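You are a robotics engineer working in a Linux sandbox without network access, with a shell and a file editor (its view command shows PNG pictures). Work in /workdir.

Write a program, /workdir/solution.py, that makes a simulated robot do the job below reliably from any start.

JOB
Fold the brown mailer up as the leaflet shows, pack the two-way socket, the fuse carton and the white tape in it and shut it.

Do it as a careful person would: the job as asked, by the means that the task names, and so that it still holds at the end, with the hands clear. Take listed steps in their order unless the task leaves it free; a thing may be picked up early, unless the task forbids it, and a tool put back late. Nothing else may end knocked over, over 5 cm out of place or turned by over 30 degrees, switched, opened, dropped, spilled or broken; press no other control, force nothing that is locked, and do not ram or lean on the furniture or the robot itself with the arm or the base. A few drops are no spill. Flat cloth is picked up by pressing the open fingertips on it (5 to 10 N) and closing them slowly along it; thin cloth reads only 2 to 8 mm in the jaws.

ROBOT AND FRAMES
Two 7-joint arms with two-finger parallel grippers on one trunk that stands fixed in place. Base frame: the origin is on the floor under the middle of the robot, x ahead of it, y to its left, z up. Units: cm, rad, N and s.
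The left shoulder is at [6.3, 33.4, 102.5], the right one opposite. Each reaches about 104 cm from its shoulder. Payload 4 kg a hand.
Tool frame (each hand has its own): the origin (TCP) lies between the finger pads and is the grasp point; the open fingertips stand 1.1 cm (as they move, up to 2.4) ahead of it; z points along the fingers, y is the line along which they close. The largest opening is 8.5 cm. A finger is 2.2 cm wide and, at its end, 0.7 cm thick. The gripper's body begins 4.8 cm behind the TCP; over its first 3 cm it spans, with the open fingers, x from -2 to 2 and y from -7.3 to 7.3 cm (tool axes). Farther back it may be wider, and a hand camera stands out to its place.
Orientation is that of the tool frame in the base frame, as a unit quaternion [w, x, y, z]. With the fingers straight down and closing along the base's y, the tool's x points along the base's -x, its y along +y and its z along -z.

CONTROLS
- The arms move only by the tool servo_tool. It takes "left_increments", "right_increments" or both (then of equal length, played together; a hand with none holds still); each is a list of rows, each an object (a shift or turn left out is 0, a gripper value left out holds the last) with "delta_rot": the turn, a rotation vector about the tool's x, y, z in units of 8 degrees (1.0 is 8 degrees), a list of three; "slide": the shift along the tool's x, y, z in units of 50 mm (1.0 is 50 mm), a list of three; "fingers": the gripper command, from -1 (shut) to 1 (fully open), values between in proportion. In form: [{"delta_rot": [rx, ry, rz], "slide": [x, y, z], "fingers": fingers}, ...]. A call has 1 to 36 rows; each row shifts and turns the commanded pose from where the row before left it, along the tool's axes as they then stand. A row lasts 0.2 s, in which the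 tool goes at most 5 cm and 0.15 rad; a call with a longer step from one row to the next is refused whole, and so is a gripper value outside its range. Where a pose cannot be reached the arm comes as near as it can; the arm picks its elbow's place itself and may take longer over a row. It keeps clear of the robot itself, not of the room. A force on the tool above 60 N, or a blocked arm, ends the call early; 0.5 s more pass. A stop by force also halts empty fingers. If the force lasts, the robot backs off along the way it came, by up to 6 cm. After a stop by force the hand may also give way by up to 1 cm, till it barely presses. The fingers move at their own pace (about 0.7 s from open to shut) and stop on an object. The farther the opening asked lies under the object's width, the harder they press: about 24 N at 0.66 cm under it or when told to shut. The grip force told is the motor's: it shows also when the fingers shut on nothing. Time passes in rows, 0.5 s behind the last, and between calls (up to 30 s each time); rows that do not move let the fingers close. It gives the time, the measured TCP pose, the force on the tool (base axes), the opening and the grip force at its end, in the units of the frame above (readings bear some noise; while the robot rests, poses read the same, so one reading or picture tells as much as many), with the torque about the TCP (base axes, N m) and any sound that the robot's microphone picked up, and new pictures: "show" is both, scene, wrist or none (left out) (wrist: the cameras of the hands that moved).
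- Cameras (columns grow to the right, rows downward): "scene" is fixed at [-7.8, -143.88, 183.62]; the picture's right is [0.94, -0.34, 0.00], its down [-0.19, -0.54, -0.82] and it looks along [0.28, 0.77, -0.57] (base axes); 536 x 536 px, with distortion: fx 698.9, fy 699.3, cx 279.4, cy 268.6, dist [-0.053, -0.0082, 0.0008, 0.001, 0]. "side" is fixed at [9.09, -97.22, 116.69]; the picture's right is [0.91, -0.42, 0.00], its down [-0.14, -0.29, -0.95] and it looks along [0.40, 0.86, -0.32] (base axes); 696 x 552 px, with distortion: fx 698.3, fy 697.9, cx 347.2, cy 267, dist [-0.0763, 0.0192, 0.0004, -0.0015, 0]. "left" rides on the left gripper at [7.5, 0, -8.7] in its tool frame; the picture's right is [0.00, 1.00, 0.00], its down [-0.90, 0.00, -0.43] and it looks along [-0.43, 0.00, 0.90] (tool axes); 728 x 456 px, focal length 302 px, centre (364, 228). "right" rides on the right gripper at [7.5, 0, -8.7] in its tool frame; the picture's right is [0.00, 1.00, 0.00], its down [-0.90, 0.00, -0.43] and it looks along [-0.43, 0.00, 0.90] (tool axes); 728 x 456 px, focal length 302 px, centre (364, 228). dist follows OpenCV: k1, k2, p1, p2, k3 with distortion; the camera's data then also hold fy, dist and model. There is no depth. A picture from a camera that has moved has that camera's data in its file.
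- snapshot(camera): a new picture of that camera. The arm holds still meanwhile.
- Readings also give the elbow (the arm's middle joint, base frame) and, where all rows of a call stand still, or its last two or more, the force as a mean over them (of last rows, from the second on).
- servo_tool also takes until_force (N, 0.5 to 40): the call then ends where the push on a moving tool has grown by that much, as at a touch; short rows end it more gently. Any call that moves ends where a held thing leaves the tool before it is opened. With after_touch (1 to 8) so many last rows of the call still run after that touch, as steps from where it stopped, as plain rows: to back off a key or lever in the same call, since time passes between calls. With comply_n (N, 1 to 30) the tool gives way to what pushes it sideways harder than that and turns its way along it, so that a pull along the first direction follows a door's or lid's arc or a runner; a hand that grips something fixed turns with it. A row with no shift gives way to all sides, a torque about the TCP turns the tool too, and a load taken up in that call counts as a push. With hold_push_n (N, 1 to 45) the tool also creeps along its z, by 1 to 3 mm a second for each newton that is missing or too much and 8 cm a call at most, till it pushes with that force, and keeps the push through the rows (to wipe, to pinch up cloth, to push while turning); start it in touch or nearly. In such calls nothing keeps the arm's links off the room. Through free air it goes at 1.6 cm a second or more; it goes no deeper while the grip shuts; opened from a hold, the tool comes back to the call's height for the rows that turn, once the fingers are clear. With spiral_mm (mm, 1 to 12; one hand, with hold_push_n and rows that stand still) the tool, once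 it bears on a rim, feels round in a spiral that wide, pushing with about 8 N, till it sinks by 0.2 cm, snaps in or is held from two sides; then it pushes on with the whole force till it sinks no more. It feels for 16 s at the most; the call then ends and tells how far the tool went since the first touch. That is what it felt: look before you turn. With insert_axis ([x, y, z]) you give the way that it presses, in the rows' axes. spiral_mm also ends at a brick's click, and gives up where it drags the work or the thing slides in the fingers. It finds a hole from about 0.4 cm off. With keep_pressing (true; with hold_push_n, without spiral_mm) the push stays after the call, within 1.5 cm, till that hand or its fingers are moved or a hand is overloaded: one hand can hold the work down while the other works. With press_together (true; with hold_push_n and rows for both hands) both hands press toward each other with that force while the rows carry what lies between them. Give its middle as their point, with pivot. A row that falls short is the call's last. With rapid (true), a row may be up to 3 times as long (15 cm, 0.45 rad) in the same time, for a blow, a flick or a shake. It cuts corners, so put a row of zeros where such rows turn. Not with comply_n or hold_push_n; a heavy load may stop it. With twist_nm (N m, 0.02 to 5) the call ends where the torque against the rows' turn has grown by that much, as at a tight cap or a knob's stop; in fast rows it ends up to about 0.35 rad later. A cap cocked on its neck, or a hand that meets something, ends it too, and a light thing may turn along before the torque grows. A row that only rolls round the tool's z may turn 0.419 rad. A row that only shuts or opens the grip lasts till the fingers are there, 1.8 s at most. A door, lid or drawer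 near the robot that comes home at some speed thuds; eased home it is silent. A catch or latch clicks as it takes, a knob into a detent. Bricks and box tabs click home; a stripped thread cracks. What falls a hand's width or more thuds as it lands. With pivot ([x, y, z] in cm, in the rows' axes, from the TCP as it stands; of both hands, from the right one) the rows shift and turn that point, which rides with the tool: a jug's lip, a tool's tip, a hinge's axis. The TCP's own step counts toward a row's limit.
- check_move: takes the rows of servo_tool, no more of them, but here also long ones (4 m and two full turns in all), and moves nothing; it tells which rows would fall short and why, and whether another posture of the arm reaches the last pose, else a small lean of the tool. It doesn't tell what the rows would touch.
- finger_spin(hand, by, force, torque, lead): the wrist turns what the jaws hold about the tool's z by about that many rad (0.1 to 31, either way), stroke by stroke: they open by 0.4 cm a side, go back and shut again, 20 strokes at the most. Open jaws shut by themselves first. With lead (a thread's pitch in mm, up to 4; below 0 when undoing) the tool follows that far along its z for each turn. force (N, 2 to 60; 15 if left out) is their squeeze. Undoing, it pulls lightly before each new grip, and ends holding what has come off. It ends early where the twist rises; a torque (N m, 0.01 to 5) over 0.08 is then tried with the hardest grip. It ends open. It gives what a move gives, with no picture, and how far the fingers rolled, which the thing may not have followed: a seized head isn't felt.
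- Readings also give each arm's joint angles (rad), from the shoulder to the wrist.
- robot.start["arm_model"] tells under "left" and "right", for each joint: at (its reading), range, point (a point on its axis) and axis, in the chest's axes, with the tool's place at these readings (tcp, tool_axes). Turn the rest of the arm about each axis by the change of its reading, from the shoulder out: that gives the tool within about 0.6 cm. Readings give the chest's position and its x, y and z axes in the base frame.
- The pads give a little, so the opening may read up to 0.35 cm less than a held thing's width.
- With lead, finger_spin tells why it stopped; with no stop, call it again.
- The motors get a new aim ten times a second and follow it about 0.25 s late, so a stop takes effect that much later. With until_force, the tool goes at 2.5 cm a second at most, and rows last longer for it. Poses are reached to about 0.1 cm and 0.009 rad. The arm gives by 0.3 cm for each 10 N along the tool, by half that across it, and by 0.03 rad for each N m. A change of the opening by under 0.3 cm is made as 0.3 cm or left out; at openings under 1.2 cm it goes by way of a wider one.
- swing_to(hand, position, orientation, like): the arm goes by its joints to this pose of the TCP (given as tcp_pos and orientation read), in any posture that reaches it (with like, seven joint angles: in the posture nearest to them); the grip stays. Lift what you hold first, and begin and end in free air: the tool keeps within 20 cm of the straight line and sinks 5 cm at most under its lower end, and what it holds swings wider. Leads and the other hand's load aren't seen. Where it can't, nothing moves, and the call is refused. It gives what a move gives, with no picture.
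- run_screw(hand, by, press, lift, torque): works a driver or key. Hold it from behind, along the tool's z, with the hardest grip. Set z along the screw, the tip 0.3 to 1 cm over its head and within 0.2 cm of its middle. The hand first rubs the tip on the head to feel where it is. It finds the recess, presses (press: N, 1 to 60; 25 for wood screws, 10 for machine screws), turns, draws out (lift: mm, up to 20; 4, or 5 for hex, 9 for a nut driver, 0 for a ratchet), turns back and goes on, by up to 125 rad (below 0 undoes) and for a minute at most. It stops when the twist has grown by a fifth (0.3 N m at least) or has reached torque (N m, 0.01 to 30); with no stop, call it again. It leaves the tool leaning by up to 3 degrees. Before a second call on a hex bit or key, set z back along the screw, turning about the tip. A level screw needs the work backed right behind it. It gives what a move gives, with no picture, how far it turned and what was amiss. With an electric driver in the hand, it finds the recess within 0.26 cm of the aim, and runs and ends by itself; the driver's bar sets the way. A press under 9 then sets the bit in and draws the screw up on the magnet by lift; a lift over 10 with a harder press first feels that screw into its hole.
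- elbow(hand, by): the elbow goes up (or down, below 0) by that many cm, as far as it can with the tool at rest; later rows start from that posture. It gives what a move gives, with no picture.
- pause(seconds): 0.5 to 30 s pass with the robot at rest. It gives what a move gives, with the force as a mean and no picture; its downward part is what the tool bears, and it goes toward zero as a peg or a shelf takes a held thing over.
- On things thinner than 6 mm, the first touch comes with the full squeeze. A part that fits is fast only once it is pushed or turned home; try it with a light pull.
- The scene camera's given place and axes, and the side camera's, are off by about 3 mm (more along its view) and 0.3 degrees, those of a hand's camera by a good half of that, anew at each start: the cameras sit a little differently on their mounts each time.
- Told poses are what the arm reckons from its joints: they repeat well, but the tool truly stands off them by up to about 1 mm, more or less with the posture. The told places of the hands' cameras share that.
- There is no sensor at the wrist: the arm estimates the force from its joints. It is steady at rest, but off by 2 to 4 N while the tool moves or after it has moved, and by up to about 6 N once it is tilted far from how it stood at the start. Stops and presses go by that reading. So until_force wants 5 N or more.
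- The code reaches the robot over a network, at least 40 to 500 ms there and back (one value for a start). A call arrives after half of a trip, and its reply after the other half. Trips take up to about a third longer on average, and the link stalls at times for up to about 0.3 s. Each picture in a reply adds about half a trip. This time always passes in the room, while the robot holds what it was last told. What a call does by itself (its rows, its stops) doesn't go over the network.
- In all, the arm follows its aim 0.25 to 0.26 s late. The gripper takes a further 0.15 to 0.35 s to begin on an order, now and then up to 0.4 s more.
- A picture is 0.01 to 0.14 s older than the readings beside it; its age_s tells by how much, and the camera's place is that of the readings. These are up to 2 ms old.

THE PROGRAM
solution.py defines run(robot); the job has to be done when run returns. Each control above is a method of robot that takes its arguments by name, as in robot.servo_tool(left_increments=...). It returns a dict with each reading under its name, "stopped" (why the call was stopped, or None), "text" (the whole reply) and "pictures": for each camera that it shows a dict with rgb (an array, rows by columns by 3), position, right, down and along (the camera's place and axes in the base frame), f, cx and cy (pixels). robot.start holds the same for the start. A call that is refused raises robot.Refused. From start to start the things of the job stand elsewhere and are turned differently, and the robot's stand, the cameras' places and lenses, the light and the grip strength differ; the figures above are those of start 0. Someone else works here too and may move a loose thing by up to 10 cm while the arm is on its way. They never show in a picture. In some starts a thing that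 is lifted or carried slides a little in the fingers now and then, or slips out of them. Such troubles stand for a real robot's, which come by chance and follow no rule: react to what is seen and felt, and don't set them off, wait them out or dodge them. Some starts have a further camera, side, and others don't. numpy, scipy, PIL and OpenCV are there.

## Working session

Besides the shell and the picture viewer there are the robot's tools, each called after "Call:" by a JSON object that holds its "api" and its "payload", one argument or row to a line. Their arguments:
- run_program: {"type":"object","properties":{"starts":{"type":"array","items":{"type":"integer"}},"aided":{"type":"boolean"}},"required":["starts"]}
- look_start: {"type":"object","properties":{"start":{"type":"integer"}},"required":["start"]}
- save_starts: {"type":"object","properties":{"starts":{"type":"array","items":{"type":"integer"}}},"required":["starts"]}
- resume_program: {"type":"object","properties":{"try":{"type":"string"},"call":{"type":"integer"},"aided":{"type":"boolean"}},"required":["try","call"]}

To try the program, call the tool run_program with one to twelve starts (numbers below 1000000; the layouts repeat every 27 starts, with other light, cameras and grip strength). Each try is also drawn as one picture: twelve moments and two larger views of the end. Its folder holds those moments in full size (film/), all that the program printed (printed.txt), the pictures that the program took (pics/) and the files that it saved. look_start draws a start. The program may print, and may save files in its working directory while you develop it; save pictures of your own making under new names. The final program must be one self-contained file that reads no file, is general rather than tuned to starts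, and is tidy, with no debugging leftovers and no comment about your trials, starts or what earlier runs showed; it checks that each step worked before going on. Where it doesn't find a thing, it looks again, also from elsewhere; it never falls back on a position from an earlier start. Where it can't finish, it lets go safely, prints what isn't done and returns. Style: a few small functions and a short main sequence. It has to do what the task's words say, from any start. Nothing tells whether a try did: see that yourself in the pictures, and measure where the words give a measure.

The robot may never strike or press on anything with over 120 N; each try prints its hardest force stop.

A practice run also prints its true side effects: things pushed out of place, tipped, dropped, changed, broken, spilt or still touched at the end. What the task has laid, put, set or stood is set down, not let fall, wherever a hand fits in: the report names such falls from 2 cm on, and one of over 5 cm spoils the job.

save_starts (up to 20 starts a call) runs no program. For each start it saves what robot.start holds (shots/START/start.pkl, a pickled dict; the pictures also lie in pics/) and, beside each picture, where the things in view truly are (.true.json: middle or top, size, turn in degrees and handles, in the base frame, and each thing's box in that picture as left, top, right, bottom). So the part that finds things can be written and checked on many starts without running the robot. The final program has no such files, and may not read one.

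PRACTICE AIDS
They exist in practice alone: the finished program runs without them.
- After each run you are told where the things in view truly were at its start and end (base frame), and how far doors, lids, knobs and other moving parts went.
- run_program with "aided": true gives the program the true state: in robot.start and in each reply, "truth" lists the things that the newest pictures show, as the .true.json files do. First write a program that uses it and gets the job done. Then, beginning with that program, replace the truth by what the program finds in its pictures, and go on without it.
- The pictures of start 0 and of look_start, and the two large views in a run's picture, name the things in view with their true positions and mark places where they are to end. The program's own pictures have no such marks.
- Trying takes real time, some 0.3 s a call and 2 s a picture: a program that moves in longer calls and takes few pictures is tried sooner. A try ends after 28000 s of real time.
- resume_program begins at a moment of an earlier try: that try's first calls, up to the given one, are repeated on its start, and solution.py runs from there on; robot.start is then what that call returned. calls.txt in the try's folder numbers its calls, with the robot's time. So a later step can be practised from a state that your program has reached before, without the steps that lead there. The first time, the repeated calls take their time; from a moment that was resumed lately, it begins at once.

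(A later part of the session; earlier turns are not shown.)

```bash
cd /workdir/dev; cat p3_see.py
```

```text
# ---------------------------------------------------------------- seeing

SOCKET, CARTON, TAPE = "two-way socket", "fuse carton", "white tape"
SIZES = {SOCKET: (6.2, 3.7, 2.1), CARTON: (6.6, 4.0, 1.8), TAPE: (4.6, 4.6, 1.8)}


class Grid:
    """Square cells over a part of the table: x along the rows, y along the columns."""

    def __init__(self, low, high, cell):
        self.low, self.cell = vec(*low), cell
        self.x, self.y = np.mgrid[low[0]:high[0]:cell, low[1]:high[1]:cell]

    def points(self, height):
        return np.dstack([self.x, self.y, np.full(self.x.shape, TABLE + height)])

    def at(self, values, point):
        cell = np.clip(np.round((vec(*point[:2]) - self.low) / self.cell), 0, vec(*values.shape) - 1)
        return values[tuple(cell.astype(int))]

    def cover(self, outlines):
        return filled(self.x.shape, [((o[:, :2] - self.low) / self.cell)[:, ::-1] for o in outlines])

    def distance(self, mask):
        return cv2.distanceTransform((~mask).astype(np.uint8), cv2.DIST_L2, 5) * self.cell

    def away(self, point):
        return np.hypot(self.x - point[0], self.y - point[1])


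WORKPLACE = Grid((12, -60), (98, 64), 0.4)


def filled(shape, outlines):
    mask = np.zeros(shape, np.uint8)
    for outline in outlines:
        cv2.fillPoly(mask, [np.round(np.clip(outline, -5e3, 5e3) * 16).astype(np.int32)], 1, shift=4)
    return mask > 0


class View:
    """A hand camera's picture, as colour features that are zero on the bare table."""

    def __init__(self, picture, opening):
        self.camera = picture
        r, g, b = np.log(picture["rgb"].astype(np.float32) + 8).transpose(2, 0, 1)
        down, across = np.indices(r.shape) - vec(picture["cy"], picture["cx"])[:, None, None]
        above_fingers = down < 17 + np.maximum(np.abs(across) - 20 - 14 * opening, 0) / 2
        self.clear = np.float32(above_fingers | (np.abs(across) < 10.5 * opening - 2) & (down < 150))
        green = cv2.GaussianBlur(g - (r + b) / 2, (0, 0), 2)
        lit = (self.clear > 0) & (g > np.log(35))
        table = lit & (green > np.percentile(green[lit], 88) - 0.025)
        green, red, pale, blue = (f - np.median(f[table]) for f in (green, r - g, b + r - g, b - r))
        self.table = np.float32(lit & (green > -0.04) & (np.abs(red) < 0.09))
        self.card = np.clip(np.minimum((red - 0.12) / 0.07, (0.38 - red) / 0.03), -1, 1) * self.clear
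        self.look = np.dstack([np.clip(pale, -1.2, 1.2), np.clip(2 * blue - 0.5, 0, 1)]) * self.clear[..., None]

    def pixels(self, points):
        offset = points - self.camera["position"]
        depth = np.maximum(offset @ self.camera["along"], 0.5)
        return np.stack([self.camera[centre] + self.camera["f"] * (offset @ self.camera[axis]) / depth
                         for centre, axis in (("cx", "right"), ("cy", "down"))], -1)

    def on(self, feature, grid, height, outside=0):
        return cv2.remap(feature, self.pixels(grid.points(height)).astype(np.float32), None, cv2.INTER_LINEAR,
                         borderValue=outside)


def item_template(name, yaw, cell):
    """How an item's top looks in View.look."""
    length, width, _ = SIZES[name]
    count = int((length / 2 + 1.3) / cell)
    x, y = np.mgrid[-count:count + 1, -count:count + 1] * cell
    u, v = x * cos(yaw) + y * sin(yaw), y * cos(yaw) - x * sin(yaw)
    radius, blue = np.hypot(u, v), 0 * u
    outside = radius - width / 2 if name == TAPE else np.maximum(np.abs(u) - length / 2, np.abs(v) - width / 2)
    if name == SOCKET:
        pale = np.where(np.hypot(np.abs(u) - 1.38, np.abs(v) - 0.9) < 0.3, -0.8, 0.45)
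    elif name == CARTON:
        letters = (np.abs(u) < 2.6) & (np.abs(v - 0.75) < 0.6)
        pale, blue = np.where(v < -0.5, 0.65, 0.2 + 0.25 * letters), (v > -0.5) * (0.9 - 0.55 * letters)
    else:
        pale = np.where(radius < 1.35, -0.8, 0.55)
    pale, blue = np.where(outside < 0, pale, -0.25 * np.exp(-2 * np.abs(outside))), blue * (outside < 0)
    return cv2.GaussianBlur(np.dstack([pale, blue]).astype(np.float32), (0, 0), 0.13 / cell)


def match_item(view, name, grid, yaws, floor=0.0, allowed=None):
    """The best (score, x, y, yaw) of an item in a part of a picture."""
    seen = cv2.GaussianBlur(view.on(view.look, grid, floor + SIZES[name][2]), (0, 0), 0.13 / grid.cell)
    seen += np.random.default_rng(0).normal(0, 0.03, seen.shape).astype(np.float32)
    best = (0, 0, 0, 0)
    for yaw in yaws[:1] if name == TAPE else yaws:
        template = item_template(name, yaw, grid.cell)
        score = np.pad(cv2.matchTemplate(seen, template, cv2.TM_CCOEFF_NORMED), len(template) // 2)
        if allowed is not None:
            score *= allowed
        cell = np.unravel_index(score.argmax(), score.shape)
        best = max(best, (score[cell], grid.x[cell], grid.y[cell], yaw))
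    return best


def find_item(views, name, grid=WORKPLACE, floor=0.0, allowed=None):
    """The item's frame in the picture that shows it best, or None."""
    found = [(0.6, None, None, None)]
    for view in views:
        _, x, y, yaw = match_item(view, name, grid, np.arange(0, 360, 12), floor, allowed)
        close = Grid((x - 6, y - 6), (x + 6, y + 6), 0.1)
        best = match_item(view, name, close, yaw + np.arange(-10, 11, 2), floor)
        rivals = [match_item(view, other, close, best[3] + vec(0, 180), floor, close.away(best[1:3]) < 1.5)
                  for other in SIZES if other != name]
        if best > max(rivals):
            found.append(best)
    _, x, y, yaw = max(found, key=lambda match: match[0])
    return None if x is None else Frame(x, y, TABLE + floor, yaw)


def outlines(frame, angles):
    """The faces of all panels, in the base frame."""
    return [frame.points(folded(name, angles, z=z)) for name in PANELS for z in (0, CARD)]


def cover(views, frame, angles):
    """How well the mailer's shape covers the brown in the pictures: (brown less other pixels, all pixels)."""
    shape = outlines(frame, angles)
    masks = [filled(view.card.shape, [view.pixels(o) for o in shape]) for view in views]
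    return (sum(view.card[mask].sum() for view, mask in zip(views, masks)),
            sum(view.clear[mask].sum() for view, mask in zip(views, masks)))


def fit_mailer(views, frame, angles, free=()):
    """The frame and the angles of the free creases at which the mailer's shape fits the pictures best."""
    def changed(by):
        return (Frame(*(frame.origin + (*by[:2], 0)), frame.yaw + 4 * by[2]),
                {**angles, **{name: angles.get(name, 0) + 12 * turn for name, turn in zip(free, by[3:])}})

    def score(by):
        return cover(views, *changed(by))[0] - 15 * np.abs(by[3:]).sum()
    units = np.eye(3 + len(free))
    by, best = 0 * units[0], -np.inf
    for step, ways in [(0.8, units), (0.4, units), (6.4, units[3:]), (3.2, units[3:]), (1.6, units[3:]),
                       *[(0.8 / 2 ** i, units) for i in range(5)]]:
        while True:
            top, trial = max(((score(b), b) for b in [by, *(by + step * ways), *(by - step * ways)]), key=lambda t: t[0])
            if top <= best:
                break
            by, best = trial, top
    return changed(by)


def find_blank(views):
    """The frame of the flat blank, or None."""
    grid, best = WORKPLACE, (-np.inf,)
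    brown = sum(view.on(view.card, grid, CARD) for view in views)
    brown /= np.maximum(sum(view.on(view.clear, grid, CARD) for view in views), 1)
    patch = Grid((-32, -32), (32.1, 32.1), grid.cell)
    for yaw in range(-180, 180, 4):
        inside = patch.cover(outlines(Frame(0, 0, 0, yaw), {}))
        score = cv2.filter2D(brown, -1, 2 * np.float32(inside) - (patch.distance(inside) < 2), borderType=cv2.BORDER_CONSTANT)
        cell = np.unravel_index(score.argmax(), score.shape)
        best = max(best, (score[cell], grid.x[cell], grid.y[cell], yaw))
    frame, _ = fit_mailer(views, Frame(*best[1:3], TABLE, best[3]), {})
    score, area = cover(views, frame, {})
    return frame if score > 0.7 * area else None
```

```bash
cd /workdir/dev; cat p4_fold.py
```

```text
# ---------------------------------------------------------------- folding

SLACK = 20


def jaw(u, v, z, lean, heading, opening):
    """The pose that puts the inner tip edge of one finger (the one at heading - 90) on a point."""
    p = pose(u, v, z, lean, heading, opening)
    p[:3] -= opening / 2 * axes_of(p)[:, 1]
    return p


def aimed(back, closing, heading_near):
    """Lean and heading of a hand whose body lies toward `back` and which closes about along `closing`."""
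    z = -vec(*back) / np.linalg.norm(back)
    y = vec(*closing) - z * (z @ closing)
    y /= np.linalg.norm(y)
    p = pose_of(np.zeros(3), np.c_[np.cross(y, z), y, z], heading_near, 0)
    return p[3:5], p[5]


def arc(first, last, step=8):
    return np.linspace(first, last, int(np.ceil(abs(last - first) / step)) + 1)


class Job:
    """The hands, the items, the mailer's frame and the angles at which its creases were last seen."""

    def __init__(self, robot):
        self.robot, self.arms = robot, Arms(robot)
        self.box, self.room, self.top, self.items, self.angles, self.held = None, None, None, {}, {}, {}

    def angle(self, name):
        return self.angles.get(name, 0)

    def walled(self):
        return self.angle(("outer", -1)) > 70

    def shift_box(self, by):
        self.box = Frame(*(self.box.origin + by), self.box.yaw)

    def go(self, side, *poses, **options):
        return self.arms.go(side, *[self.box.place(side, p) for p in poses], **options)

    def both(self, ways, **options):
        return self.arms.move({side: [self.box.place(side, p) for p in way] for side, way in ways.items()}, **options)

    def view(self, side):
        picture = self.robot.snapshot(camera=HANDS[side])["pictures"][HANDS[side]]
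        return View(picture, self.arms.reading(side, "width"))

    def look(self):
        """Pictures of the mailer from both sides."""
        eye = pose(17, 5, 30, (35, 0), 0) if self.walled() else pose(21, 0, 28, (18, 0), 0)
        for side in HANDS:
            self.park(side, None)
        self.both({side: [pose(27, -3, 20, heading=0), eye] for side in HANDS})
        views = [self.view(side) for side in HANDS]
        self.both({side: [pose(27, -3, 20, heading=0)] for side in HANDS})
        return views

    def wait(self, seconds):
        self.arms.note(self.robot.pause(seconds=seconds))

    def hold(self, side, p, depth=1.6, via=()):
        """Presses the card onto the table, without a sideways push."""
        touch = shifted(p, dz=CARD + 1.1 * sin(np.hypot(*p[3:5])))
        self.go(side, *via, shifted(touch, dz=8), shifted(touch, dz=0.8))
        self.held[side] = touch
        self.go(side, shifted(touch, dz=-depth), step=0.6)
        push = self.arms.reading(side, "force")
        self.arms.go(side, shifted(self.arms.told[side], *0.06 * push[:2]))

    def let_go(self, side, height=8):
        touch = self.held.pop(side)
        touch[6] = min(1.2 * touch[6], 8.5)
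        self.go(side, touch, shifted(touch, dz=1.5), shifted(touch, dz=height))

    def park(self, side, heading, opening=0):
        """Takes a hand out beside the box, where it has room to turn."""
        now = self.box.unplace(side, self.arms.told[side])
        self.go(side, pose(27, now[1], max(now[2], 10), now[3:5] * (0.5, 0), min(now[5], 245), now[6]),
                pose(27, -3, 12, (0, 0), np.clip(now[5], 150, 240), opening))
        self.arms.unflip(side)
        if heading is not None:
            self.go(side, pose(27, -3, 12, (0, 0), heading, opening))


def prise_up(job, side, crease, out, width, overlap, angle):
    """Lifts a flat panel's edge by the friction of a pad pushed against it, and feels where the blank lies."""
    way = vec(cos(out), sin(out))

    def pad(reach, z):
        return jaw(*(vec(*crease) + way * reach), z - 0.05, way * (3.5 + 2 * min(z, 5.5)), out + 90, 8.5)
    outward = job.box.points((side * way[0], way[1], 0)) - job.box.origin
    job.go(side, shifted(pad(width + 1.2, 0), dz=8), shifted(pad(width + 1.2, 0), dz=0.8))
    job.go(side, *[shifted(pad(reach, 0), dz=-0.2) for reach in (width + 1.2, width - overlap)], step=0.4)
    farther, holder = job.arms.lag(side) @ outward - overlap, job.arms.measured(-side)
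    job.shift_box(max(farther, 0) * outward)
    job.go(side, *[pad(width * cos(a) - overlap, width * sin(a)) for a in arc(0, angle, 5)], step=0.3)
    job.wait(3)
    job.go(side, pad(width * cos(angle) + 0.3, width * sin(angle)), pad(width + 1.2, width * sin(angle)), step=0.6)
    print('prise', f'{farther:.2f} {(job.arms.measured(-side) - holder)[:3] @ outward:.2f}')  #dev
    if Dbg.dry: return  #dev
    job.shift_box((min(farther, 0) + (job.arms.measured(-side) - holder)[:3] @ outward) * outward)
    if farther < 0.2 - overlap:
        raise Failed("the finger missed a panel's edge")


def fold_front(job):
    """Bends the front wall far over, so that it springs back to upright."""
    def pad(a, r=5.2):
        return jaw(7.5, -WALL_V - r * cos(a) - 0.15 * sin(a), 0.15 + r * sin(a) - 0.15 * cos(a), (0, -22), 0, 3)
    job.park(-1, 90, 8.5)
    job.park(1, 0, 8.5)
    job.hold(-1, pose(1.6, 3, 0, (0, 22), 90, 8.5), depth=1.3)
    if job.angle("front") < 25:
        prise_up(job, 1, (2.6, -WALL_V), -90, 6.3, 1.15, 33)
    else:
        job.go(1, shifted(pad(12, 7.6), dz=8))
    Dbg.angles["front"] = 12  #dev
    job.go(1, pad(12, 7.6), pad(3, 7.4))
    job.go(1, pad(3, 6), pad(12, 5.6), pad(26, 5.5), pad(42, 5.3), *map(pad, arc(50, 130)), step=0.7)
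    job.go(1, *map(pad, arc(130, 158)), step=0.2)
    Dbg.angles["front"] = 147  #dev
    job.wait(10)
    job.go(1, *map(pad, arc(158, 80)), step=1)
    Dbg.angles["front"] = 89  #dev
    job.go(1, shifted(pad(80), dz=4), pose(20, -2, 12, heading=45, opening=8.5))
    job.let_go(-1)


def raise_back(job):
    """Gets a finger under the lid, by way of its wing, and swings lid and back wall up."""
    def under(u, z, lean=58):
        return jaw(u, 18.6, z, (lean, 0), 90, 8.5)

    def carrying(a, u=8.6):
        rise, way = (np.interp(a, (12, 50, 90, 130), y) for y in ((14, 20, 30, 32), (90, 65, 85, 105)))
        lean, heading = aimed((cos(rise), sin(rise) * cos(way), sin(rise) * sin(way)), (0, sin(a), -cos(a)), 90 + a)
        return jaw(u, WALL_V + 12.6 * cos(a), 12.6 * sin(a), lean, heading, 8.5)
    job.hold(1, pose(6, 18.7, 0, (4, 0), 270), depth=1.4)
    prise_up(job, -1, (WING_U, 18.7), 0, 5.5, 0.65, 34)
    Dbg.angles["wing", -1] = 13  #dev
    job.let_go(1, 10)
    job.hold(1, pose(2, 0.5, 0, (0, -16), 270, 8.5), depth=1.1)
    job.go(-1, under(16, 4), under(15.2, 1))
    job.go(-1, under(15.2, 0.65), under(13.2, 0.65), under(12, 1.5, 63), carrying(11.5, 10.5), carrying(12), step=0.5)
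    job.go(-1, *map(carrying, arc(12, 99)), step=1.2)
    Dbg.angles.update(back=97, lid=6)  #dev
    job.wait(8)
    job.go(-1, *map(carrying, arc(99, 46)), step=1.5)
    Dbg.angles.update(back=55, lid=0)  #dev
    job.go(-1, carrying(46, 18))
    job.let_go(1, 10)


def fold_back(job):
    """Bends the back wall far over, so that it springs back to upright."""
    def behind(a, u=7):
        r = np.interp(a, (60, 100), (9.5, 5.7))
        back = [np.interp(a, (50, 90, 140), y) for y in ((0.84, 0.8, 0.45), (0.44, 0.2, 0), (0.32, 0.56, 0.9))]
        normal = vec(0, sin(a), -cos(a))
        lean, heading = aimed(back, np.cross(vec(0, sin(min(a, 100)), -cos(min(a, 100))), back), 90)
        axes = axes_of(pose(0, 0, 0, lean, heading))
        gap = 0.15 + 1.1 * abs(axes[:, 0] @ normal) + 0.62 * abs(axes[:, 1] @ normal)
        return pose(*(vec(u, WALL_V + r * cos(a), 0.15 + r * sin(a)) + gap * normal), lean, heading)
    job.park(-1, 90, 8.5)
    job.park(1, 240)
    if job.angle("back") < 48:
        raise_back(job)
    job.hold(1, pose(18.5, 0, 0, (12, 0), 0, 8.5), depth=1.3, via=[pose(18, -4, 12, (12, 0), 180, 8.5)])
    job.go(-1, behind(45, 20), behind(45, 16))
    job.go(-1, behind(45), *map(behind, arc(52, 130)), step=0.8)
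    job.go(-1, *map(behind, arc(130, 160)), step=0.2)
    Dbg.angles.update(back=149, lid=0)  #dev
    job.wait(10)
    job.go(-1, *map(behind, arc(160, 78)), step=1)
    Dbg.angles.update(back=88, lid=0)  #dev
    job.go(-1, behind(78, 22))
    job.let_go(1, 10)


def on_lid(lid, u, along, inward):
    """A point given along the lid and inward from it."""
    return vec(u, WALL_V - along * sin(lid) - inward * cos(lid), HINGE_Z + along * cos(lid) - inward * sin(lid))


def lid_pose(lid, tip, back, closing, heading_near, opening):
    hinge = on_lid(lid, 0, 0, 0)
    lean, heading = aimed(on_lid(lid, *back) - hinge, on_lid(lid, *closing) - hinge, heading_near)
    return pose(*on_lid(lid, *tip), lean, heading, opening)


def nudge_front(job):
    """Pushes the front wall back in, which folding its ears has spread."""
    def against(gap):
        return pose(7.8, -WALL_V - 1.2 - gap, 4.6, (63, 0), 90)
    job.go(-1, shifted(against(2), dx=10), against(2))
    job.go(-1, against(-0.3), against(2), step=0.4)
    job.go(-1, shifted(against(2), dx=14))


def lean_lid(job):
    """Straightens the wing that was lifted and leans the lid back, out of the way of the side walls."""
    def wing(k, opening=0, out=0):
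        a = -22 * k
        way = vec(cos(a), 0, sin(a))
        back = way * sin(50) + vec(0, cos(50), 0)
        return lid_pose(-36 * k, vec(WING_U, 7, 0) + 3 * way + out * back, back, (sin(a), 0, -cos(a)), 180 - a, opening)
    job.go(-1, shifted(wing(0, 5, 7), dx=6), wing(0, 5, 7))
    job.go(-1, wing(0, 5), wing(0), wing(0), step=2)
    job.go(-1, *map(wing, np.linspace(0, 1, 6)), step=0.4)
    job.wait(6)
    job.go(-1, *map(wing, np.linspace(1, 0.5, 4)), shifted(wing(0.5), dy=-0.6), step=0.5)
    Dbg.angles.update({("wing", -1): -6, "lid": -15})  #dev
    job.go(-1, wing(0.4, 3), wing(0.4, 3, 7), shifted(wing(0.4, 3, 7), dx=6), step=2)


def fold_ears(job, side):
    """Sweeps both ears of one side round with the side of the shut fingers."""
    def beside(end, a):
        gap = 0.15 + 1.1 * abs(cos(a)) + 0.31 * abs(sin(a))
        way = np.interp(a, (40, 110), (0, -18)) if end > 0 else 0
        return pose(EAR_U + 3.8 * cos(a) + gap * sin(a), end * (WALL_V - 3.8 * sin(a) + gap * cos(a)), 2.8,
                    (63 * cos(way), 63 * sin(way)), 90 + way)
    job.park(-side, 240, 4)
    job.park(side, 90)
    job.hold(-side, pose(2, -0.7, 0, (0, 0), 270, 4), depth=1.0, via=[pose(2, -2, 12, (0, 0), 270, 4)])
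    for end, name in ((1, "back ear"), (-1, "front ear")):
        if job.angle((name, side)) > 90 - SLACK:
            continue
        start = shifted(beside(end, 0), dy=4.2 * end, dz=0.8)
        job.go(side, shifted(start, dx=9, dz=5), shifted(start, dx=2, dz=2))
        job.go(side, start, *[beside(end, a) for a in arc(0, 155)], step=0.8)
        Dbg.angles[name, side] = 150  #dev
        job.wait(10)
        job.go(side, *[beside(end, a) for a in arc(155, 75)], step=1)
        Dbg.angles[name, side] = 89  #dev
        job.go(side, shifted(beside(end, 75), dx=8, dz=3))
    if side < 0:
        nudge_front(job)
        lean_lid(job)
    job.let_go(-side, 12)


def on_side(opening, z=3.1):
    """The pose that pinches a side wall from above."""
    return pose(9.5 - max(opening - 1, 0) / 2, -0.2, z, (0, -28), 270, opening)


ABOVE_SIDE = pose(9.5, -2, 10, (0, -10), 270, 3)


def roll_side(job, side):
    """Raises the outer wall, rolls the inner wall over it and pinches the two."""
    def finger(u, z, lean, heading=180, opening=0):
        return jaw(u, -0.8, z, (lean, 0), min(heading, 270 - 0.4 * lean), opening)

    def raising(a):
        return finger(SIDE_U + 10.9 * cos(a), 10.9 * sin(a), np.interp(a, (8, 80), (50, 30)),
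                      np.interp(a, (20, 75), (180, 270)), np.interp(a, (70, 100), (0, 5.4)))

    def rolling(a):
        lean = np.interp(a, (65, 110, 150), (26, 16, 0))
        gap = 0.15 + 0.65 * max(cos(a + lean), 0)
        u, z = 9.7 - 4.5 * sin(a) + gap * cos(a), 7.1 + 4.5 * cos(a) + gap * sin(a)
        return finger(u, z, lean, 270, (np.interp(a, (65, 90), (11.2, 10.0)) - u) / cos(lean))
    job.park(side, 180)
    job.go(side, finger(25, 4, 50), finger(24, 1, 50))
    job.go(side, finger(20.9, 1, 50), *map(raising, arc(8, 100)), step=1)
    Dbg.angles.update({("outer", side): 80, ("top", side): 10, ("inner", side): 48})  #dev
    job.go(side, *map(rolling, arc(65, 150)), step=0.5)
    Dbg.angles.update({("outer", side): 90, ("top", side): 55, ("inner", side): 125})  #dev
    job.go(side, on_side(2.4), on_side(0.7), on_side(0.7), step=0.5)
    if job.arms.reading(side, "width") < 0.8 and not Dbg.dry:
        raise Failed("the fingers missed the side wall")


def fold_side(job, side):
    """One hand rolls a side wall up, the other presses its tabs home."""
    def pressing(u, z):
        return pose(-u, 2.8, z, (57, -13), 257)
    job.park(side, 90, 8.5)
    job.park(-side, 240)
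    job.hold(-side, pose(3.1, -0.8, 0, (0, 0), 270), depth=1.2, via=[pose(3.1, -2, 12, (0, 0), 270)])
    if job.angle(("outer", side)) < 20:
        prise_up(job, side, (16.5, -0.8), 0, 6.45, 0.9, 56)
    Dbg.angles.update({("top", side): 2, ("inner", side): 26})  #dev
    roll_side(job, side)
    job.let_go(-side, 10)
    job.go(-side, pressing(2, 11))
    job.arms.clicks = 0
    for u in (9.7, 9.3, 10.0):
        job.go(-side, pressing(u, 8.2))
        job.both({side: [on_side(0.7, 2.5)], -side: [pressing(u, 5.7)]}, step=0.12)
        job.wait(2)
        Dbg.angles.update({("top", side): 90, ("inner", side): 90})  #dev
        job.go(-side, pressing(u, 8.2))
        if job.arms.clicks:
            break
    job.go(-side, pressing(2, 11), pose(3, -2, 12, (20, 0), 255))
    job.park(-side, None)
    job.go(side, on_side(0.7), shifted(on_side(1), opening=3), shifted(on_side(1), opening=3), ABOVE_SIDE)
    if not job.arms.clicks and not Dbg.dry:
        raise Failed("the tabs did not click")
    job.hold(side, pose(9.45, -0.5, HEIGHT, (0, 0), 270), depth=1.3)
    job.wait(3)
    print('pressed', state())  #dev
    job.let_go(side, 5)


BOX_X = 53


def place_box(job):
    """Slides the box, by its left wall, to where both hands get round it."""
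    job.park(-1, 240, 3)
    job.go(-1, shifted(ABOVE_SIDE, dz=2), ABOVE_SIDE, shifted(on_side(1), opening=3))
    job.go(-1, on_side(0.7), on_side(0.7), step=0.2)
    job.box = Frame(BOX_X, np.clip(job.box.origin[1], -1, 1), TABLE, -90)
    job.go(-1, on_side(0.7), step=0.6)
    job.go(-1, shifted(on_side(1), opening=3), shifted(on_side(1), opening=3), ABOVE_SIDE)


# ---------------------------------------------------------------- the lid

def on_front(opening, out=0):
    return pose(-4 + out * sin(45), -WALL_V, 4.3 + out * cos(45), (45, 0), 180, opening)


def way_to_front(opening):
    return [pose(22, -9, 13, (20, 0), 180, opening), shifted(on_front(opening, 6), 4, -4, 2),
            on_front(opening, 6), on_front(opening)]


def pinch_front(job, side):
    """Holds the box by the far half of its front wall, which also squares it up."""
    job.park(side, 180, 3.5)
    job.go(side, *way_to_front(3.5))
    job.go(side, on_front(0), on_front(0), step=0.3)


def leave_front(job, side):
    job.go(side, on_front(2.5), *way_to_front(2.5)[::-1], step=2)


def fold_tuck(job):
    """Pinches the tuck flap from the side and turns it."""
    def grip(a, lid, opening=0, out=0):
        tip = (6.0 + out, LID + 3.5 * cos(a), 3.5 * sin(a))
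        return lid_pose(lid, tip, (1, 0.15 * cos(a), 0.15 * sin(a)), (0, -sin(a), cos(a)), a + lid, opening)
    start = job.angle("tuck"), job.angle("lid")
    job.park(1, 0, 5.5)
    pinch_front(job, -1)
    job.go(1, shifted(grip(*start, 5.5, 12), dy=-8), grip(*start, 5.5, 9))
    job.go(1, grip(*start, 5.5), grip(*start), grip(*start), step=2)
    Dbg.angles.update(lid=2, tuck=60)  #dev
    job.go(1, *[grip(a, a / 5 - 12) for a in arc(start[0], 108)], step=0.5)
    job.wait(4)
    job.go(1, *[grip(a, a / 5 - 12) for a in arc(108, 63)], step=0.6)
    Dbg.angles.update(lid=0, tuck=63)  #dev
    job.go(1, grip(63, 0, 2.5), grip(63, 0, 2.5), grip(63, 0, 2.5, 10), step=2)
    leave_front(job, -1)


def fold_wing(job, side):
    """One finger sweeps the wing round, the other backs the lid."""
    def sweep(a, r=4.2):
        gap = 0.15 + max(0.65 * cos(a), 1.3 * cos(a) - 0.65 * sin(a), 0)
        front = WALL_V - r * sin(a) + gap * cos(a)
        rear = max(front, WALL_V + np.interp(a, (85, 115), (1.3, 0.15)))
        return pose(WING_U + r * cos(a) + gap * sin(a), (front + rear) / 2, HINGE_Z + 4.6, (78, 0), 180, rear - front)
    start = shifted(sweep(0), dy=1.8)
    job.park(side, 180)
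    pinch_front(job, -side)
    job.go(side, shifted(start, dx=10, dy=-4), shifted(start, dx=5))
    job.go(side, start, *map(sweep, arc(0, 157)), step=0.5)
    Dbg.angles["wing", side] = 155  #dev
    job.wait(10)
    job.go(side, *map(sweep, arc(157, 75)), step=0.6)
    Dbg.angles["wing", side] = 93  #dev
    job.go(side, shifted(sweep(75), dx=10))
    leave_front(job, -side)


def shut_lid(job):
    """One finger swings the lid down, the other steers the tuck in behind the front wall."""
    def pushing(lid, opening=8.5, gap=0):
        return shifted(pose(*on_lid(lid, 1, LID - 3.6, -0.15 - gap), heading=0, opening=opening), dy=-opening / 2)

    def astride(lid, tuck, r=3.9):
        rear = on_lid(lid, 1, LID - r, -0.15)
        front = on_lid(lid, 1, LID + r * cos(tuck) + 0.15 * sin(tuck), r * sin(tuck) - 0.15 * cos(tuck))
        return pose(*(rear + front) / 2, (0, 90 - lid - tuck / 2), 0, np.linalg.norm(rear - front))
    job.park(1, 15)
    job.hold(1, pose(10.4, -0.5, 5.9, (22, 0), 15), depth=1.3)
    job.park(-1, 0, 8.5)
    job.go(-1, shifted(pushing(0, gap=1.5), dx=18, dz=8), shifted(pushing(0, gap=1.5), dz=8))
    job.go(-1, pushing(0, gap=1.5), pushing(0, gap=0.5), step=2)
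    job.go(-1, *map(pushing, arc(8, 50)), step=0.5)
    Dbg.angles.update(lid=50)  #dev
    job.go(-1, astride(50, 63), step=0.6)
    job.go(-1, *[astride(50, t) for t in arc(63, 121)], step=0.3)
    Dbg.angles.update(lid=67, tuck=113)  #dev
    job.go(-1, *[astride(a, 121) for a in arc(50, 66)], step=0.3)
    job.go(-1, pushing(66, 7.5), step=0.4)
    Dbg.angles.update(lid=90, tuck=90)  #dev
    job.go(-1, *[pushing(a, 7.5) for a in arc(66, 91)], step=0.3, until_force=20)
    job.wait(10)
    job.arms.go(-1, shifted(job.arms.told[-1], dz=6), step=0.3)
    job.park(-1, 60)
    job.let_go(1)
    job.park(1, 60)
```

```bash
cd /workdir/dev; cat p5_lay.py p6_pack.py p7_main.py
```

```text
# ---------------------------------------------------------------- making room

FOLD_X, PIVOT_V, SPREADS = 44, 4.2, (24, 16, 32)
UPRIGHT_REACH, FULL_REACH = 69.5, 85
GRIP_Z, CARRY = {SOCKET: 0.65, CARTON: 0.65, TAPE: 0.95}, 2.7
HAND_ROOM = [(-25.5, 25.5, -13, 13), (-30.3, 30.3, -5, 4.5), (-33, 0, 13, 29), (0, 10, -19, 0), (-18, 18, 0, 29)]


def rectangle(u0, u1, v0, v1):
    return vec((u0, v0, 0), (u1, v0, 0), (u1, v1, 0), (u0, v1, 0))


def stand_by(job):
    job.arms.move({side: [pose(38, -46 * side, 104, heading=0)] for side in HANDS})


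def survey(job, spread):
    """Pictures of the whole workplace."""
    views = []
    for x, lean in ((48, 0), (55, -28)):
        job.arms.move({side: [pose(x, -spread * side, 110, (lean, 0), 0)] for side in HANDS})
        views += [job.view(side) for side in HANDS]
    stand_by(job)
    return views


class Scene:
    """The blank, the items, the table's top and the room that other things leave on it."""

    def __init__(self, views):
        grid = WORKPLACE
        self.blank = find_blank(views)
        if not self.blank:
            raise Failed("the flat mailer is not in sight")
        covered = grid.distance(grid.cover(outlines(self.blank, {}))) < 1.5
        bare = np.max([cv2.blur(view.on(view.table, grid, 0), (3, 3)) for view in views], 0) > 0.5
        bare = grid.distance(grid.distance(~bare) > 1) < 1.1
        labels = cv2.connectedComponents(np.uint8(bare | covered))[1]
        bare &= labels == grid.at(labels, self.blank.origin)
        hull = cv2.convexHull(np.c_[grid.x[bare], grid.y[bare]].astype(np.float32))[:, 0]
        self.inside = grid.distance(np.pad(~grid.cover([hull])[1:-1, 1:-1], 1, constant_values=True))
        self.near_edge = grid.x[(self.inside > 0) & (np.abs(grid.y) < 10)].min()
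        self.items = {name: find_item(views, name, allowed=self.inside > 0) for name in SIZES}
        for name, item in self.items.items():
            if not item:
                raise Failed(f"the {name} is not in sight")
            covered |= grid.away(item.origin) < 5.5
        others = (self.inside > 1.2) & ~bare & ~covered
        self.room = grid.distance(others & (cv2.blur(np.float32(others), (3, 3)) > 0.7))


def read_scene(job):
    for spread in SPREADS:
        try:
            return Scene(survey(job, spread))
        except Failed as error:
            trouble = error
    raise trouble


def swept(frames):
    return WORKPLACE.cover([frame.points(folded(name, {})) for frame in frames for name in PANELS])


def plan_way(scene):
    """The frames through which the blank slides to a place where it can be folded, lid away from the robot."""
    start = scene.blank
    turn, least = wrap(-90 - start.yaw), min(0.8, scene.room[swept([start])].min())
    for x in np.arange(max(FOLD_X, scene.near_edge + 8), scene.near_edge + 7, -0.5):
        if scene.room[swept([Frame(x, 0, TABLE, -90)])].min() < 1.5:
            continue
        goal = vec(x + PIVOT_V, 0, TABLE)
        for bulge in (0, 3, 6, 9):
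            way = []
            for k in np.linspace(0, 1, 16 + int(abs(turn) / 4)):
                pivot = goal + (1 - k) ** 2 * (start.points((0, PIVOT_V, 0)) - goal)
                about = Frame(pivot[0] - bulge * sin(180 * k), *pivot[1:], -90 - (1 - k) * turn)
                way.append(Frame(*about.points((0, -PIVOT_V, 0)), about.yaw))
            if scene.room[swept(way)].min() >= least:
                return way
    raise Failed("there is no room to fold the mailer")


def in_box(job, item):
    return job.walled() and np.all(np.abs(job.box.local(item.origin)[:2]) < (SIDE_U, WALL_V))


def hover_in_box(job, side, name, item):
    """A hand over an item that lies in the box, closing about along the box."""
    turn = 0 if name == TAPE else wrap(item.yaw - job.box.yaw - 90, 180)
    opening = SIZES[name][1 if abs(turn) <= 45 else 0] + 1.2
    return pose(*item.origin[:2], TABLE + 9, (0, 0), job.box.yaw + 90 + 180 * side + wrap(turn, 90), opening)


def hover_pose(job, side, name, item, also):
    """A hand over an item, its camera on the side with more room. Far off, it leans about its closing line."""
    def camera_room(heading):
        camera = item.origin[:2] + 8 * vec(cos(heading), sin(heading))
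        return min(WORKPLACE.at(job.room, camera), camera[0] - 15, 12) - abs(heading - bearing) / 90
    far, bearing = job.arms.from_shoulder(side, item.origin)
    yaw, opening = bearing if name == TAPE else item.yaw, SIZES[name][1] + 2.4
    if far > UPRIGHT_REACH and abs(wrap(yaw - bearing, 180)) > 45:
        yaw, opening = yaw + 90, 8.5
    bearings = vec(bearing, *[job.arms.from_shoulder(side, point)[1] for point in also])
    headings = [bearing + wrap(yaw + half - bearing) for half in (0, 180)]
    heading = max((h for h in headings if np.abs(h - bearings).max() < 155), key=camera_room)
    lean = max(far - UPRIGHT_REACH, 0) / -0.6 / cos(heading - bearing) * vec(cos(heading), sin(heading))
    return pose(*item.origin[:2], TABLE + 9, lean, heading, opening)


def corner_way(start, goal, z):
    """From above one place to above another, keeping near the robot, clear of what stands at the back."""
    far, near = (start, goal) if start[0] > goal[0] else (goal, start)
    return [vec(*start[:2], z, *start[3:]), vec(near[0], far[1], z, *near[3:]), vec(*goal[:2], z, *goal[3:])]


def pick(job, side, name, also=()):
    """Takes an item off the table after a close look. False if it is not there or not held."""
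    arms = job.arms
    for _ in range(4):
        item = job.items[name]
        hover = hover_in_box(job, side, name, item) if in_box(job, item) else hover_pose(job, side, name, item, also)
        if np.linalg.norm(arms.told[side][:2] - hover[:2]) > 12 or abs(arms.told[side][5] - hover[5]) > 30:
            arms.go(side, *corner_way(arms.told[side], hover, TABLE + 16))
        arms.go(side, hover)
        seen = find_item([job.view(side)], name, Grid(hover[:2] - 16, hover[:2] + 16, 0.25))
        if not seen or arms.from_shoulder(side, seen.origin)[0] > FULL_REACH:
            return False
        job.items[name], turn = seen, 0 if name == TAPE else wrap(seen.yaw - item.yaw, 180)
        if np.linalg.norm(seen.origin - item.origin) > 1.2 or abs(turn) > 10:
            continue
        height = max(GRIP_Z[name], 0.15 + 1.1 * sin(np.hypot(*hover[3:5])))
        grip = pose(*seen.origin[:2], TABLE + height, hover[3:5], hover[5] + turn, hover[6])
        arms.go(side, shifted(grip, dz=2.8))
        if arms.go(side, grip, step=0.5, until_force=9):
            arms.go(side, *[shifted(grip, opening=0)] * 4)
            if arms.reading(side, "width") > 1.2 and arms.go(side, shifted(grip, dz=CARRY, opening=0), step=1, carrying=True):
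                return True
        arms.go(side, *[shifted(arms.told[side], opening=hover[6])] * 4)
    return False


def set_down(job, side, p, gap=1.0):
    """Lowers what is held until it stands, and lets go of it. False if it was lost on the way."""
    arms = job.arms
    width = float(arms.reading(side, "width"))
    if not arms.go(side, shifted(p, dz=-0.1), step=0.4, carrying=True, until_force=7):
        p = arms.told[side]
    kept = "left the tool" not in str(arms.reply["stopped"])
    arms.go(side, *[shifted(p, opening=min(width + gap, 8.5))] * 5)
    arms.go(side, shifted(arms.told[side], dz=4), step=1.5)
    return kept


def clear_hands(job):
    """Sets down or lets go of whatever the hands have, and draws them back."""
    for side in HANDS:
        now, width = job.arms.told[side], float(job.arms.reading(side, "width"))
        with suppress(Failed, job.robot.Refused):
            if side in job.held:
                job.let_go(side)
            elif now[6] == 0 and width > 2:
                set_down(job, side, vec(*now[:2], TABLE + 0.8, *now[3:]))
            else:
                now = shifted(now, opening=min(width + 1.5, 8.5) if width > 0.15 else 0)
                job.arms.go(side, now, now, now, shifted(now, *(-6 * axes_of(now)[:, 2] + (0, 0, 3))), step=1.5)


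@contextmanager
def trying(job):
    """Ends a step that goes wrong with the hands clear, so that it can be looked at and tried again."""
    try:
        yield
    except (Failed, job.robot.Refused) as trouble:
        print("Trouble:", trouble)
        clear_hands(job)


def find_spot(job, scene, name, keep_out):
    """A hand, and a place out of the way to which it can take the item."""
    grid, item = WORKPLACE, scene.items[name]
    margins = [keep_out - np.hypot(*SIZES[name][:2]) / 2 * (0.75 if name == TAPE else 1) - 0.7,
               scene.room - 7, scene.inside - 2.5, grid.x - 27]
    margins += [grid.away(other.origin) - 9 for other in scene.items.values() if other is not item]
    sides = sorted(HANDS, key=lambda side: job.arms.from_shoulder(side, item.origin)[0])
    for side in sides:
        far = grid.away(job.arms.kinematics[side].points[1])
        margin = np.min(margins + [67 - far, far - 28], 0)
        if job.arms.from_shoulder(side, item.origin)[0] < FULL_REACH and margin.max() > 0:
            cell = np.unravel_index(np.argmax(np.minimum(margin, 0.8) - grid.away(item.origin) / 1e3), far.shape)
            return side, vec(grid.x[cell], grid.y[cell])
    return sides[0], min((scene.blank.points((0, v, 0))[:2] for v in (0, 9, 18)), key=lambda p: abs(p[0] - 40) + abs(p[1]))


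def move_item(job, scene, name, keep_out):
    side, spot = find_spot(job, scene, name, keep_out)
    with trying(job):
        if pick(job, side, name, [spot]):
            held = job.arms.told[side]
            goal = vec(*spot, held[2] - CARRY, *held[3:])
            if job.arms.go(side, *corner_way(held, goal, held[2]), step=2, carrying=True):
                set_down(job, side, goal, 1.6)
    job.arms.go(side, shifted(job.arms.told[side], dz=8, opening=6))
    job.arms.go(side, *corner_way(job.arms.told[side], pose(38, -46 * side, 0, heading=0), TABLE + 20))


def in_corner(frame, corner, side, z=-0.25, gap=0):
    """The shut fingertips in a corner between a side wall and an ear."""
    along, across = abs(sin(frame.yaw)), abs(cos(frame.yaw))
    u, v = 14.75 + 1.1 * along + 0.65 * across + gap, 5.8 + 1.1 * across + 0.65 * along + gap
    return pose(*frame.points((side * corner[0] * u, side * corner[1] * v, z)), heading=-90 * side)


def choose_corner(arms, way):
    """The two opposite corners by which the hands take the blank farthest, and that part of the way."""
    def usable(corner):
        tips = np.array([[in_corner(frame, corner, side)[:2] for side in HANDS] for frame in way])
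        slants = np.abs(np.degrees(np.arctan2(*((tips[:, 0] - tips[:, 1]) * (1, -1)).T)))
        reach = [max(arms.from_shoulder(side, tip)[0] for side, tip in zip(HANDS, both)) for both in tips]
        return np.argmin([*(slants < 72) & np.less(reach, UPRIGHT_REACH + 2), False]), -slants.max()
    corner = max([(1, 1), (1, -1), (-1, 1), (-1, -1)], key=usable)
    return corner, way[:usable(corner)[0]]


def slide_blank(job, way):
    """Pushes the blank along its way with a fingertip in each of two opposite corners."""
    def tips(frames, *place):
        return {side: [in_corner(frame, corner, side, *place) for frame in frames] for side in HANDS}
    corner, way = choose_corner(job.arms, way)
    if len(way) < 2:
        raise Failed("the blank is out of reach")
    job.arms.move(tips(way[:1], 13, 1))
    start, _ = fit_mailer([job.view(side) for side in HANDS], way[0], {})
    if np.linalg.norm(start.origin - way[0].origin) > 1.5 or abs(start.yaw - way[0].yaw) > 4:
        return
    job.arms.move(tips([start], 1.2, 1))
    job.arms.move(tips([start], -0.25, 1), step=0.5)
    job.arms.move(tips([start, *way[1:]]), step=0.8)
    job.arms.move(tips(way[-1:], 0.3, 1))
    job.arms.move(tips(way[-1:], 8, 1), step=2)
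    job.box = way[-1]


def lay_out(job):
    """Takes the items out of the way and slides the blank to where it is folded."""
    arms = job.arms
    arms.move({side: [pose(*arms.told[side][:2], 110, heading=arms.told[side][5])] for side in HANDS})
    for side in sorted(HANDS, key=lambda side: abs(arms.told[side][1])):
        arms.swing(side, pose(48, -24 * side, 110, heading=0))
    for _ in range(16):
        scene = read_scene(job)
        job.room, job.top, job.items, way = scene.room, scene.inside > 0, scene.items, plan_way(scene)
        keep_out = WORKPLACE.distance(swept(way) | WORKPLACE.cover([way[-1].points(rectangle(*r)) for r in HAND_ROOM]))
        in_the_way = [name for name, item in scene.items.items()
                      if WORKPLACE.at(keep_out, item.origin) < np.hypot(*SIZES[name][:2]) / 2 * (0.75 if name == TAPE else 1)
                      or min(arms.from_shoulder(side, item.origin)[0] for side in HANDS) > UPRIGHT_REACH - 0.5]
        if in_the_way:
            move_item(job, scene, in_the_way[0], keep_out)
        elif job.box and np.linalg.norm(scene.blank.origin - job.box.origin) < 1 and job.box.yaw == -90 \
                and abs(wrap(scene.blank.yaw + 90)) < 2:
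            return
        else:
            with trying(job):
                slide_blank(job, way)
            stand_by(job)
    raise Failed("the mailer could not be laid out")


# ---------------------------------------------------------------- packing

SLOTS = {SOCKET: 1, CARTON: -1, TAPE: 0}
STAGE, FRONT_V, OVER_WALL = (22, -6), -11.5, 8.3


def around(point, half):
    return Grid(vec(*point[:2]) - half, vec(*point[:2]) + half, 0.25)


def held_squarely(job, side, name):
    return abs(job.arms.reading(side, "width") - SIZES[name][1]) < 0.6 and np.hypot(*job.arms.told[side][3:5]) < 3


def offset_in_hand(job, side, name):
    """How far the held item stands off the fingers' middle toward the camera, from how much table it hides."""
    hand, view, along = job.arms.told[side], job.view(side), np.arange(0.5, 7, 0.1)
    columns, rows = np.int32(view.pixels(hand[:3] + (0, 0, 0.35) + np.outer(along, axes_of(hand)[:, 0]))).T
    offset = along[0] + 0.1 * np.sum(view.table[rows, columns] < 0.5) - SIZES[name][0] / 2
    print('in hand', name, f'{offset:.2f}', Dbg.T and (vec(*Dbg.T[name]['centre']) - job.arms.measured(side)[:3]) @ axes_of(hand))  #dev
    return np.clip(offset, -1.5, 1.5) if abs(offset) > 0.7 else 0


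def carry_to_stage(job, side, inside):
    """Takes the held item to a free place beside the box, low over the table."""
    now = job.box.unplace(side, job.arms.told[side])
    u, v, low = now[:3]
    if inside:
        way = [(u, v, OVER_WALL + 1), (u, FRONT_V, OVER_WALL + 1), (u, FRONT_V, low), (STAGE[0], FRONT_V, low)]
    else:
        way = [(u, STAGE[1], low) if u > STAGE[0] else (STAGE[0] + 3, v, low)]
    return job.go(side, *[vec(*point, *now[3:]) for point in [*way, (*STAGE, low)]], step=2, carrying=True)


def put_in(job, side, name):
    """Sets the held item down in the box. If it is not held squarely, it is set down beside the box instead."""
    inside, square = in_box(job, job.items[name]), held_squarely(job, side, name)
    u, offset, way = 2.8 * side * SLOTS[name], 0, []
    if not (inside and square):
        if not carry_to_stage(job, side, inside):
            return False
        if not square:
            set_down(job, side, shifted(job.arms.told[side], dz=-CARRY), 1.6)
            return False
        offset, low, high = offset_in_hand(job, side, name), CARRY + GRIP_Z[name], OVER_WALL + GRIP_Z[name]
        way = [pose(*STAGE, low, heading=240), pose(15, FRONT_V + offset, low, heading=255),
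               *[pose(u, v + offset, z, heading=270) for v, z in ((FRONT_V, low), (FRONT_V, high), (0.3, high))]]
    goal = pose(u, 0.3 + offset, CARD + GRIP_Z[name], heading=270)
    if not job.go(side, *way, shifted(goal, dz=2.3), step=2, carrying=True):
        return False
    return set_down(job, side, job.box.place(side, goal), 0.8 if SLOTS[name] else 0.6)


def push_aside(job, side, name):
    """Makes room for the next item, stopping short of where the lid's wing comes."""
    def fingers(u, z):
        return pose(side * SLOTS[name] * u, 0.3, z, heading=270)
    job.go(side, fingers(0, 5), fingers(-1, 5), fingers(-1, 1))
    job.go(side, fingers(6.2 - SIZES[name][1], 1), fingers(1.5, 1), step=0.6)


def look_for(job, side, name):
    """The item's frame, seen from over the box or else from high over the table."""
    now = job.box.unplace(side, job.arms.told[side])
    job.go(side, vec(*now[:2], 14, *now[3:]))
    if np.hypot(*now[:2]) > 14 or now[5] < 200:
        job.park(side, None)
    job.go(side, pose(0, 1.5, 14, heading=270, opening=6))
    view = job.view(side)
    job.park(side, None)
    item = find_item([view], name, around(job.box.origin, 22), CARD)
    for spread in SPREADS:
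        item = item or find_item(survey(job, spread), name, allowed=job.top)
    if not item:
        raise Failed(f"the {name} is not in sight")
    return item


def lies_well(job, name, item):
    """Whether an item lies in the box, clear of where the lid's flaps come."""
    length, width = vec(*SIZES[name][:2]) / 2
    corners = rectangle(-length, length, -width, width)
    u, v, _ = job.box.local(Frame(*item.origin, job.box.yaw if name == TAPE else item.yaw).points(corners)).T
    return np.abs(u).max() < 8.3 and -5 < v.min() and v.max() < 6.5


def pack(job, name):
    job.room = np.minimum(job.room, WORKPLACE.distance(WORKPLACE.cover(outlines(job.box, job.angles))))
    for _ in range(7):
        item, laid = job.items[name], False
        side = min(HANDS, key=lambda side: job.arms.from_shoulder(side, item.origin)[0])
        if in_box(job, item):
            side = min(HANDS, key=lambda side: abs(hover_in_box(job, side, name, item)[5]))
        with trying(job):
            job.park(side, None, 6)
            laid = pick(job, side, name, [job.box.points((side * STAGE[0], STAGE[1], 0))]) and put_in(job, side, name)
            if laid and SLOTS[name]:
                push_aside(job, side, name)
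        job.items[name] = look_for(job, side, name)
        if laid and lies_well(job, name, job.items[name]):
            return
    raise Failed(f"the {name} could not be packed")


# ---------------------------------------------------------------- the job

def stands_as(job, wanted):
    """Looks at the mailer and notes where it is. True if its folds stand at the wanted angles."""
    views = job.look()
    frame, seen = fit_mailer(views, job.box, {**job.angles, **wanted}, [*{"lid": 0, **wanted}])
    score, area = cover(views, frame, seen)
    if np.linalg.norm(frame.origin - job.box.origin) > 0.7 or abs(frame.yaw - job.box.yaw) > 2.5:
        job.box = frame
    good = score > 0.6 * area and all(abs(seen[name] - angle) < SLACK for name, angle in wanted.items() if angle > 45)
    report(job, frame, seen, wanted, score / area, good)  #dev
    job.angles = {**job.angles, **wanted} if good else seen
    return good


def fold(job, action, wanted, *side):
    for _ in range(3):
        with trying(job):
            action(job, *side)
        if stands_as(job, wanted):
            return
    raise Failed("the card does not stay as it should")


def ears(name, angle):
    return {(name, side): angle for side in HANDS}


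def side_wall(side):
    return {(name, side): 90 for name in ("outer", "top", "inner")}


STEPS = [
    ("lay the blank out", lay_out),
    ("fold the front wall", fold, fold_front, {"front": 89, **ears("front ear", -20)}),
    ("fold the back wall", fold, fold_back, {"back": 89, ("wing", -1): 14, **ears("back ear", -22)}),
    ("fold the right ears", fold, fold_ears, {"front": 82, ("front ear", 1): 88, ("back ear", 1): 88}, 1),
    ("fold the left ears", fold, fold_ears,
     {"front": 89, ("front ear", -1): 88, ("back ear", -1): 88, ("wing", -1): -4, "lid": -12}, -1),
    ("fold the right wall", fold, fold_side, side_wall(1), 1),
    ("fold the left wall", fold, fold_side, side_wall(-1), -1),
    ("place the box", fold, place_box, {}),
    *[(f"pack the {name}", pack, name) for name in SIZES],
    ("look the box over", stands_as, {}),
    ("fold the tuck flap", fold, fold_tuck, {"tuck": 63, "lid": 0}),
    ("fold the right wing", fold, fold_wing, {("wing", 1): 92}, 1),
    ("fold the left wing", fold, fold_wing, {("wing", -1): 92}, -1),
    ("shut the lid", fold, shut_lid, {"lid": 90, "tuck": 90})]


def run(robot):
    job = Job(robot)
    begin(job)  #dev
    for done, (_, step, *arguments) in enumerate(STEPS):
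        try:
            step(job, *arguments)
        except (Failed, robot.Refused) as trouble:
            clear_hands(job)
            print(f"Stopped: {trouble}. Not done: {', '.join(name for name, *_ in STEPS[done:])}.")
            return
    print("The mailer is folded, packed and shut.")
```

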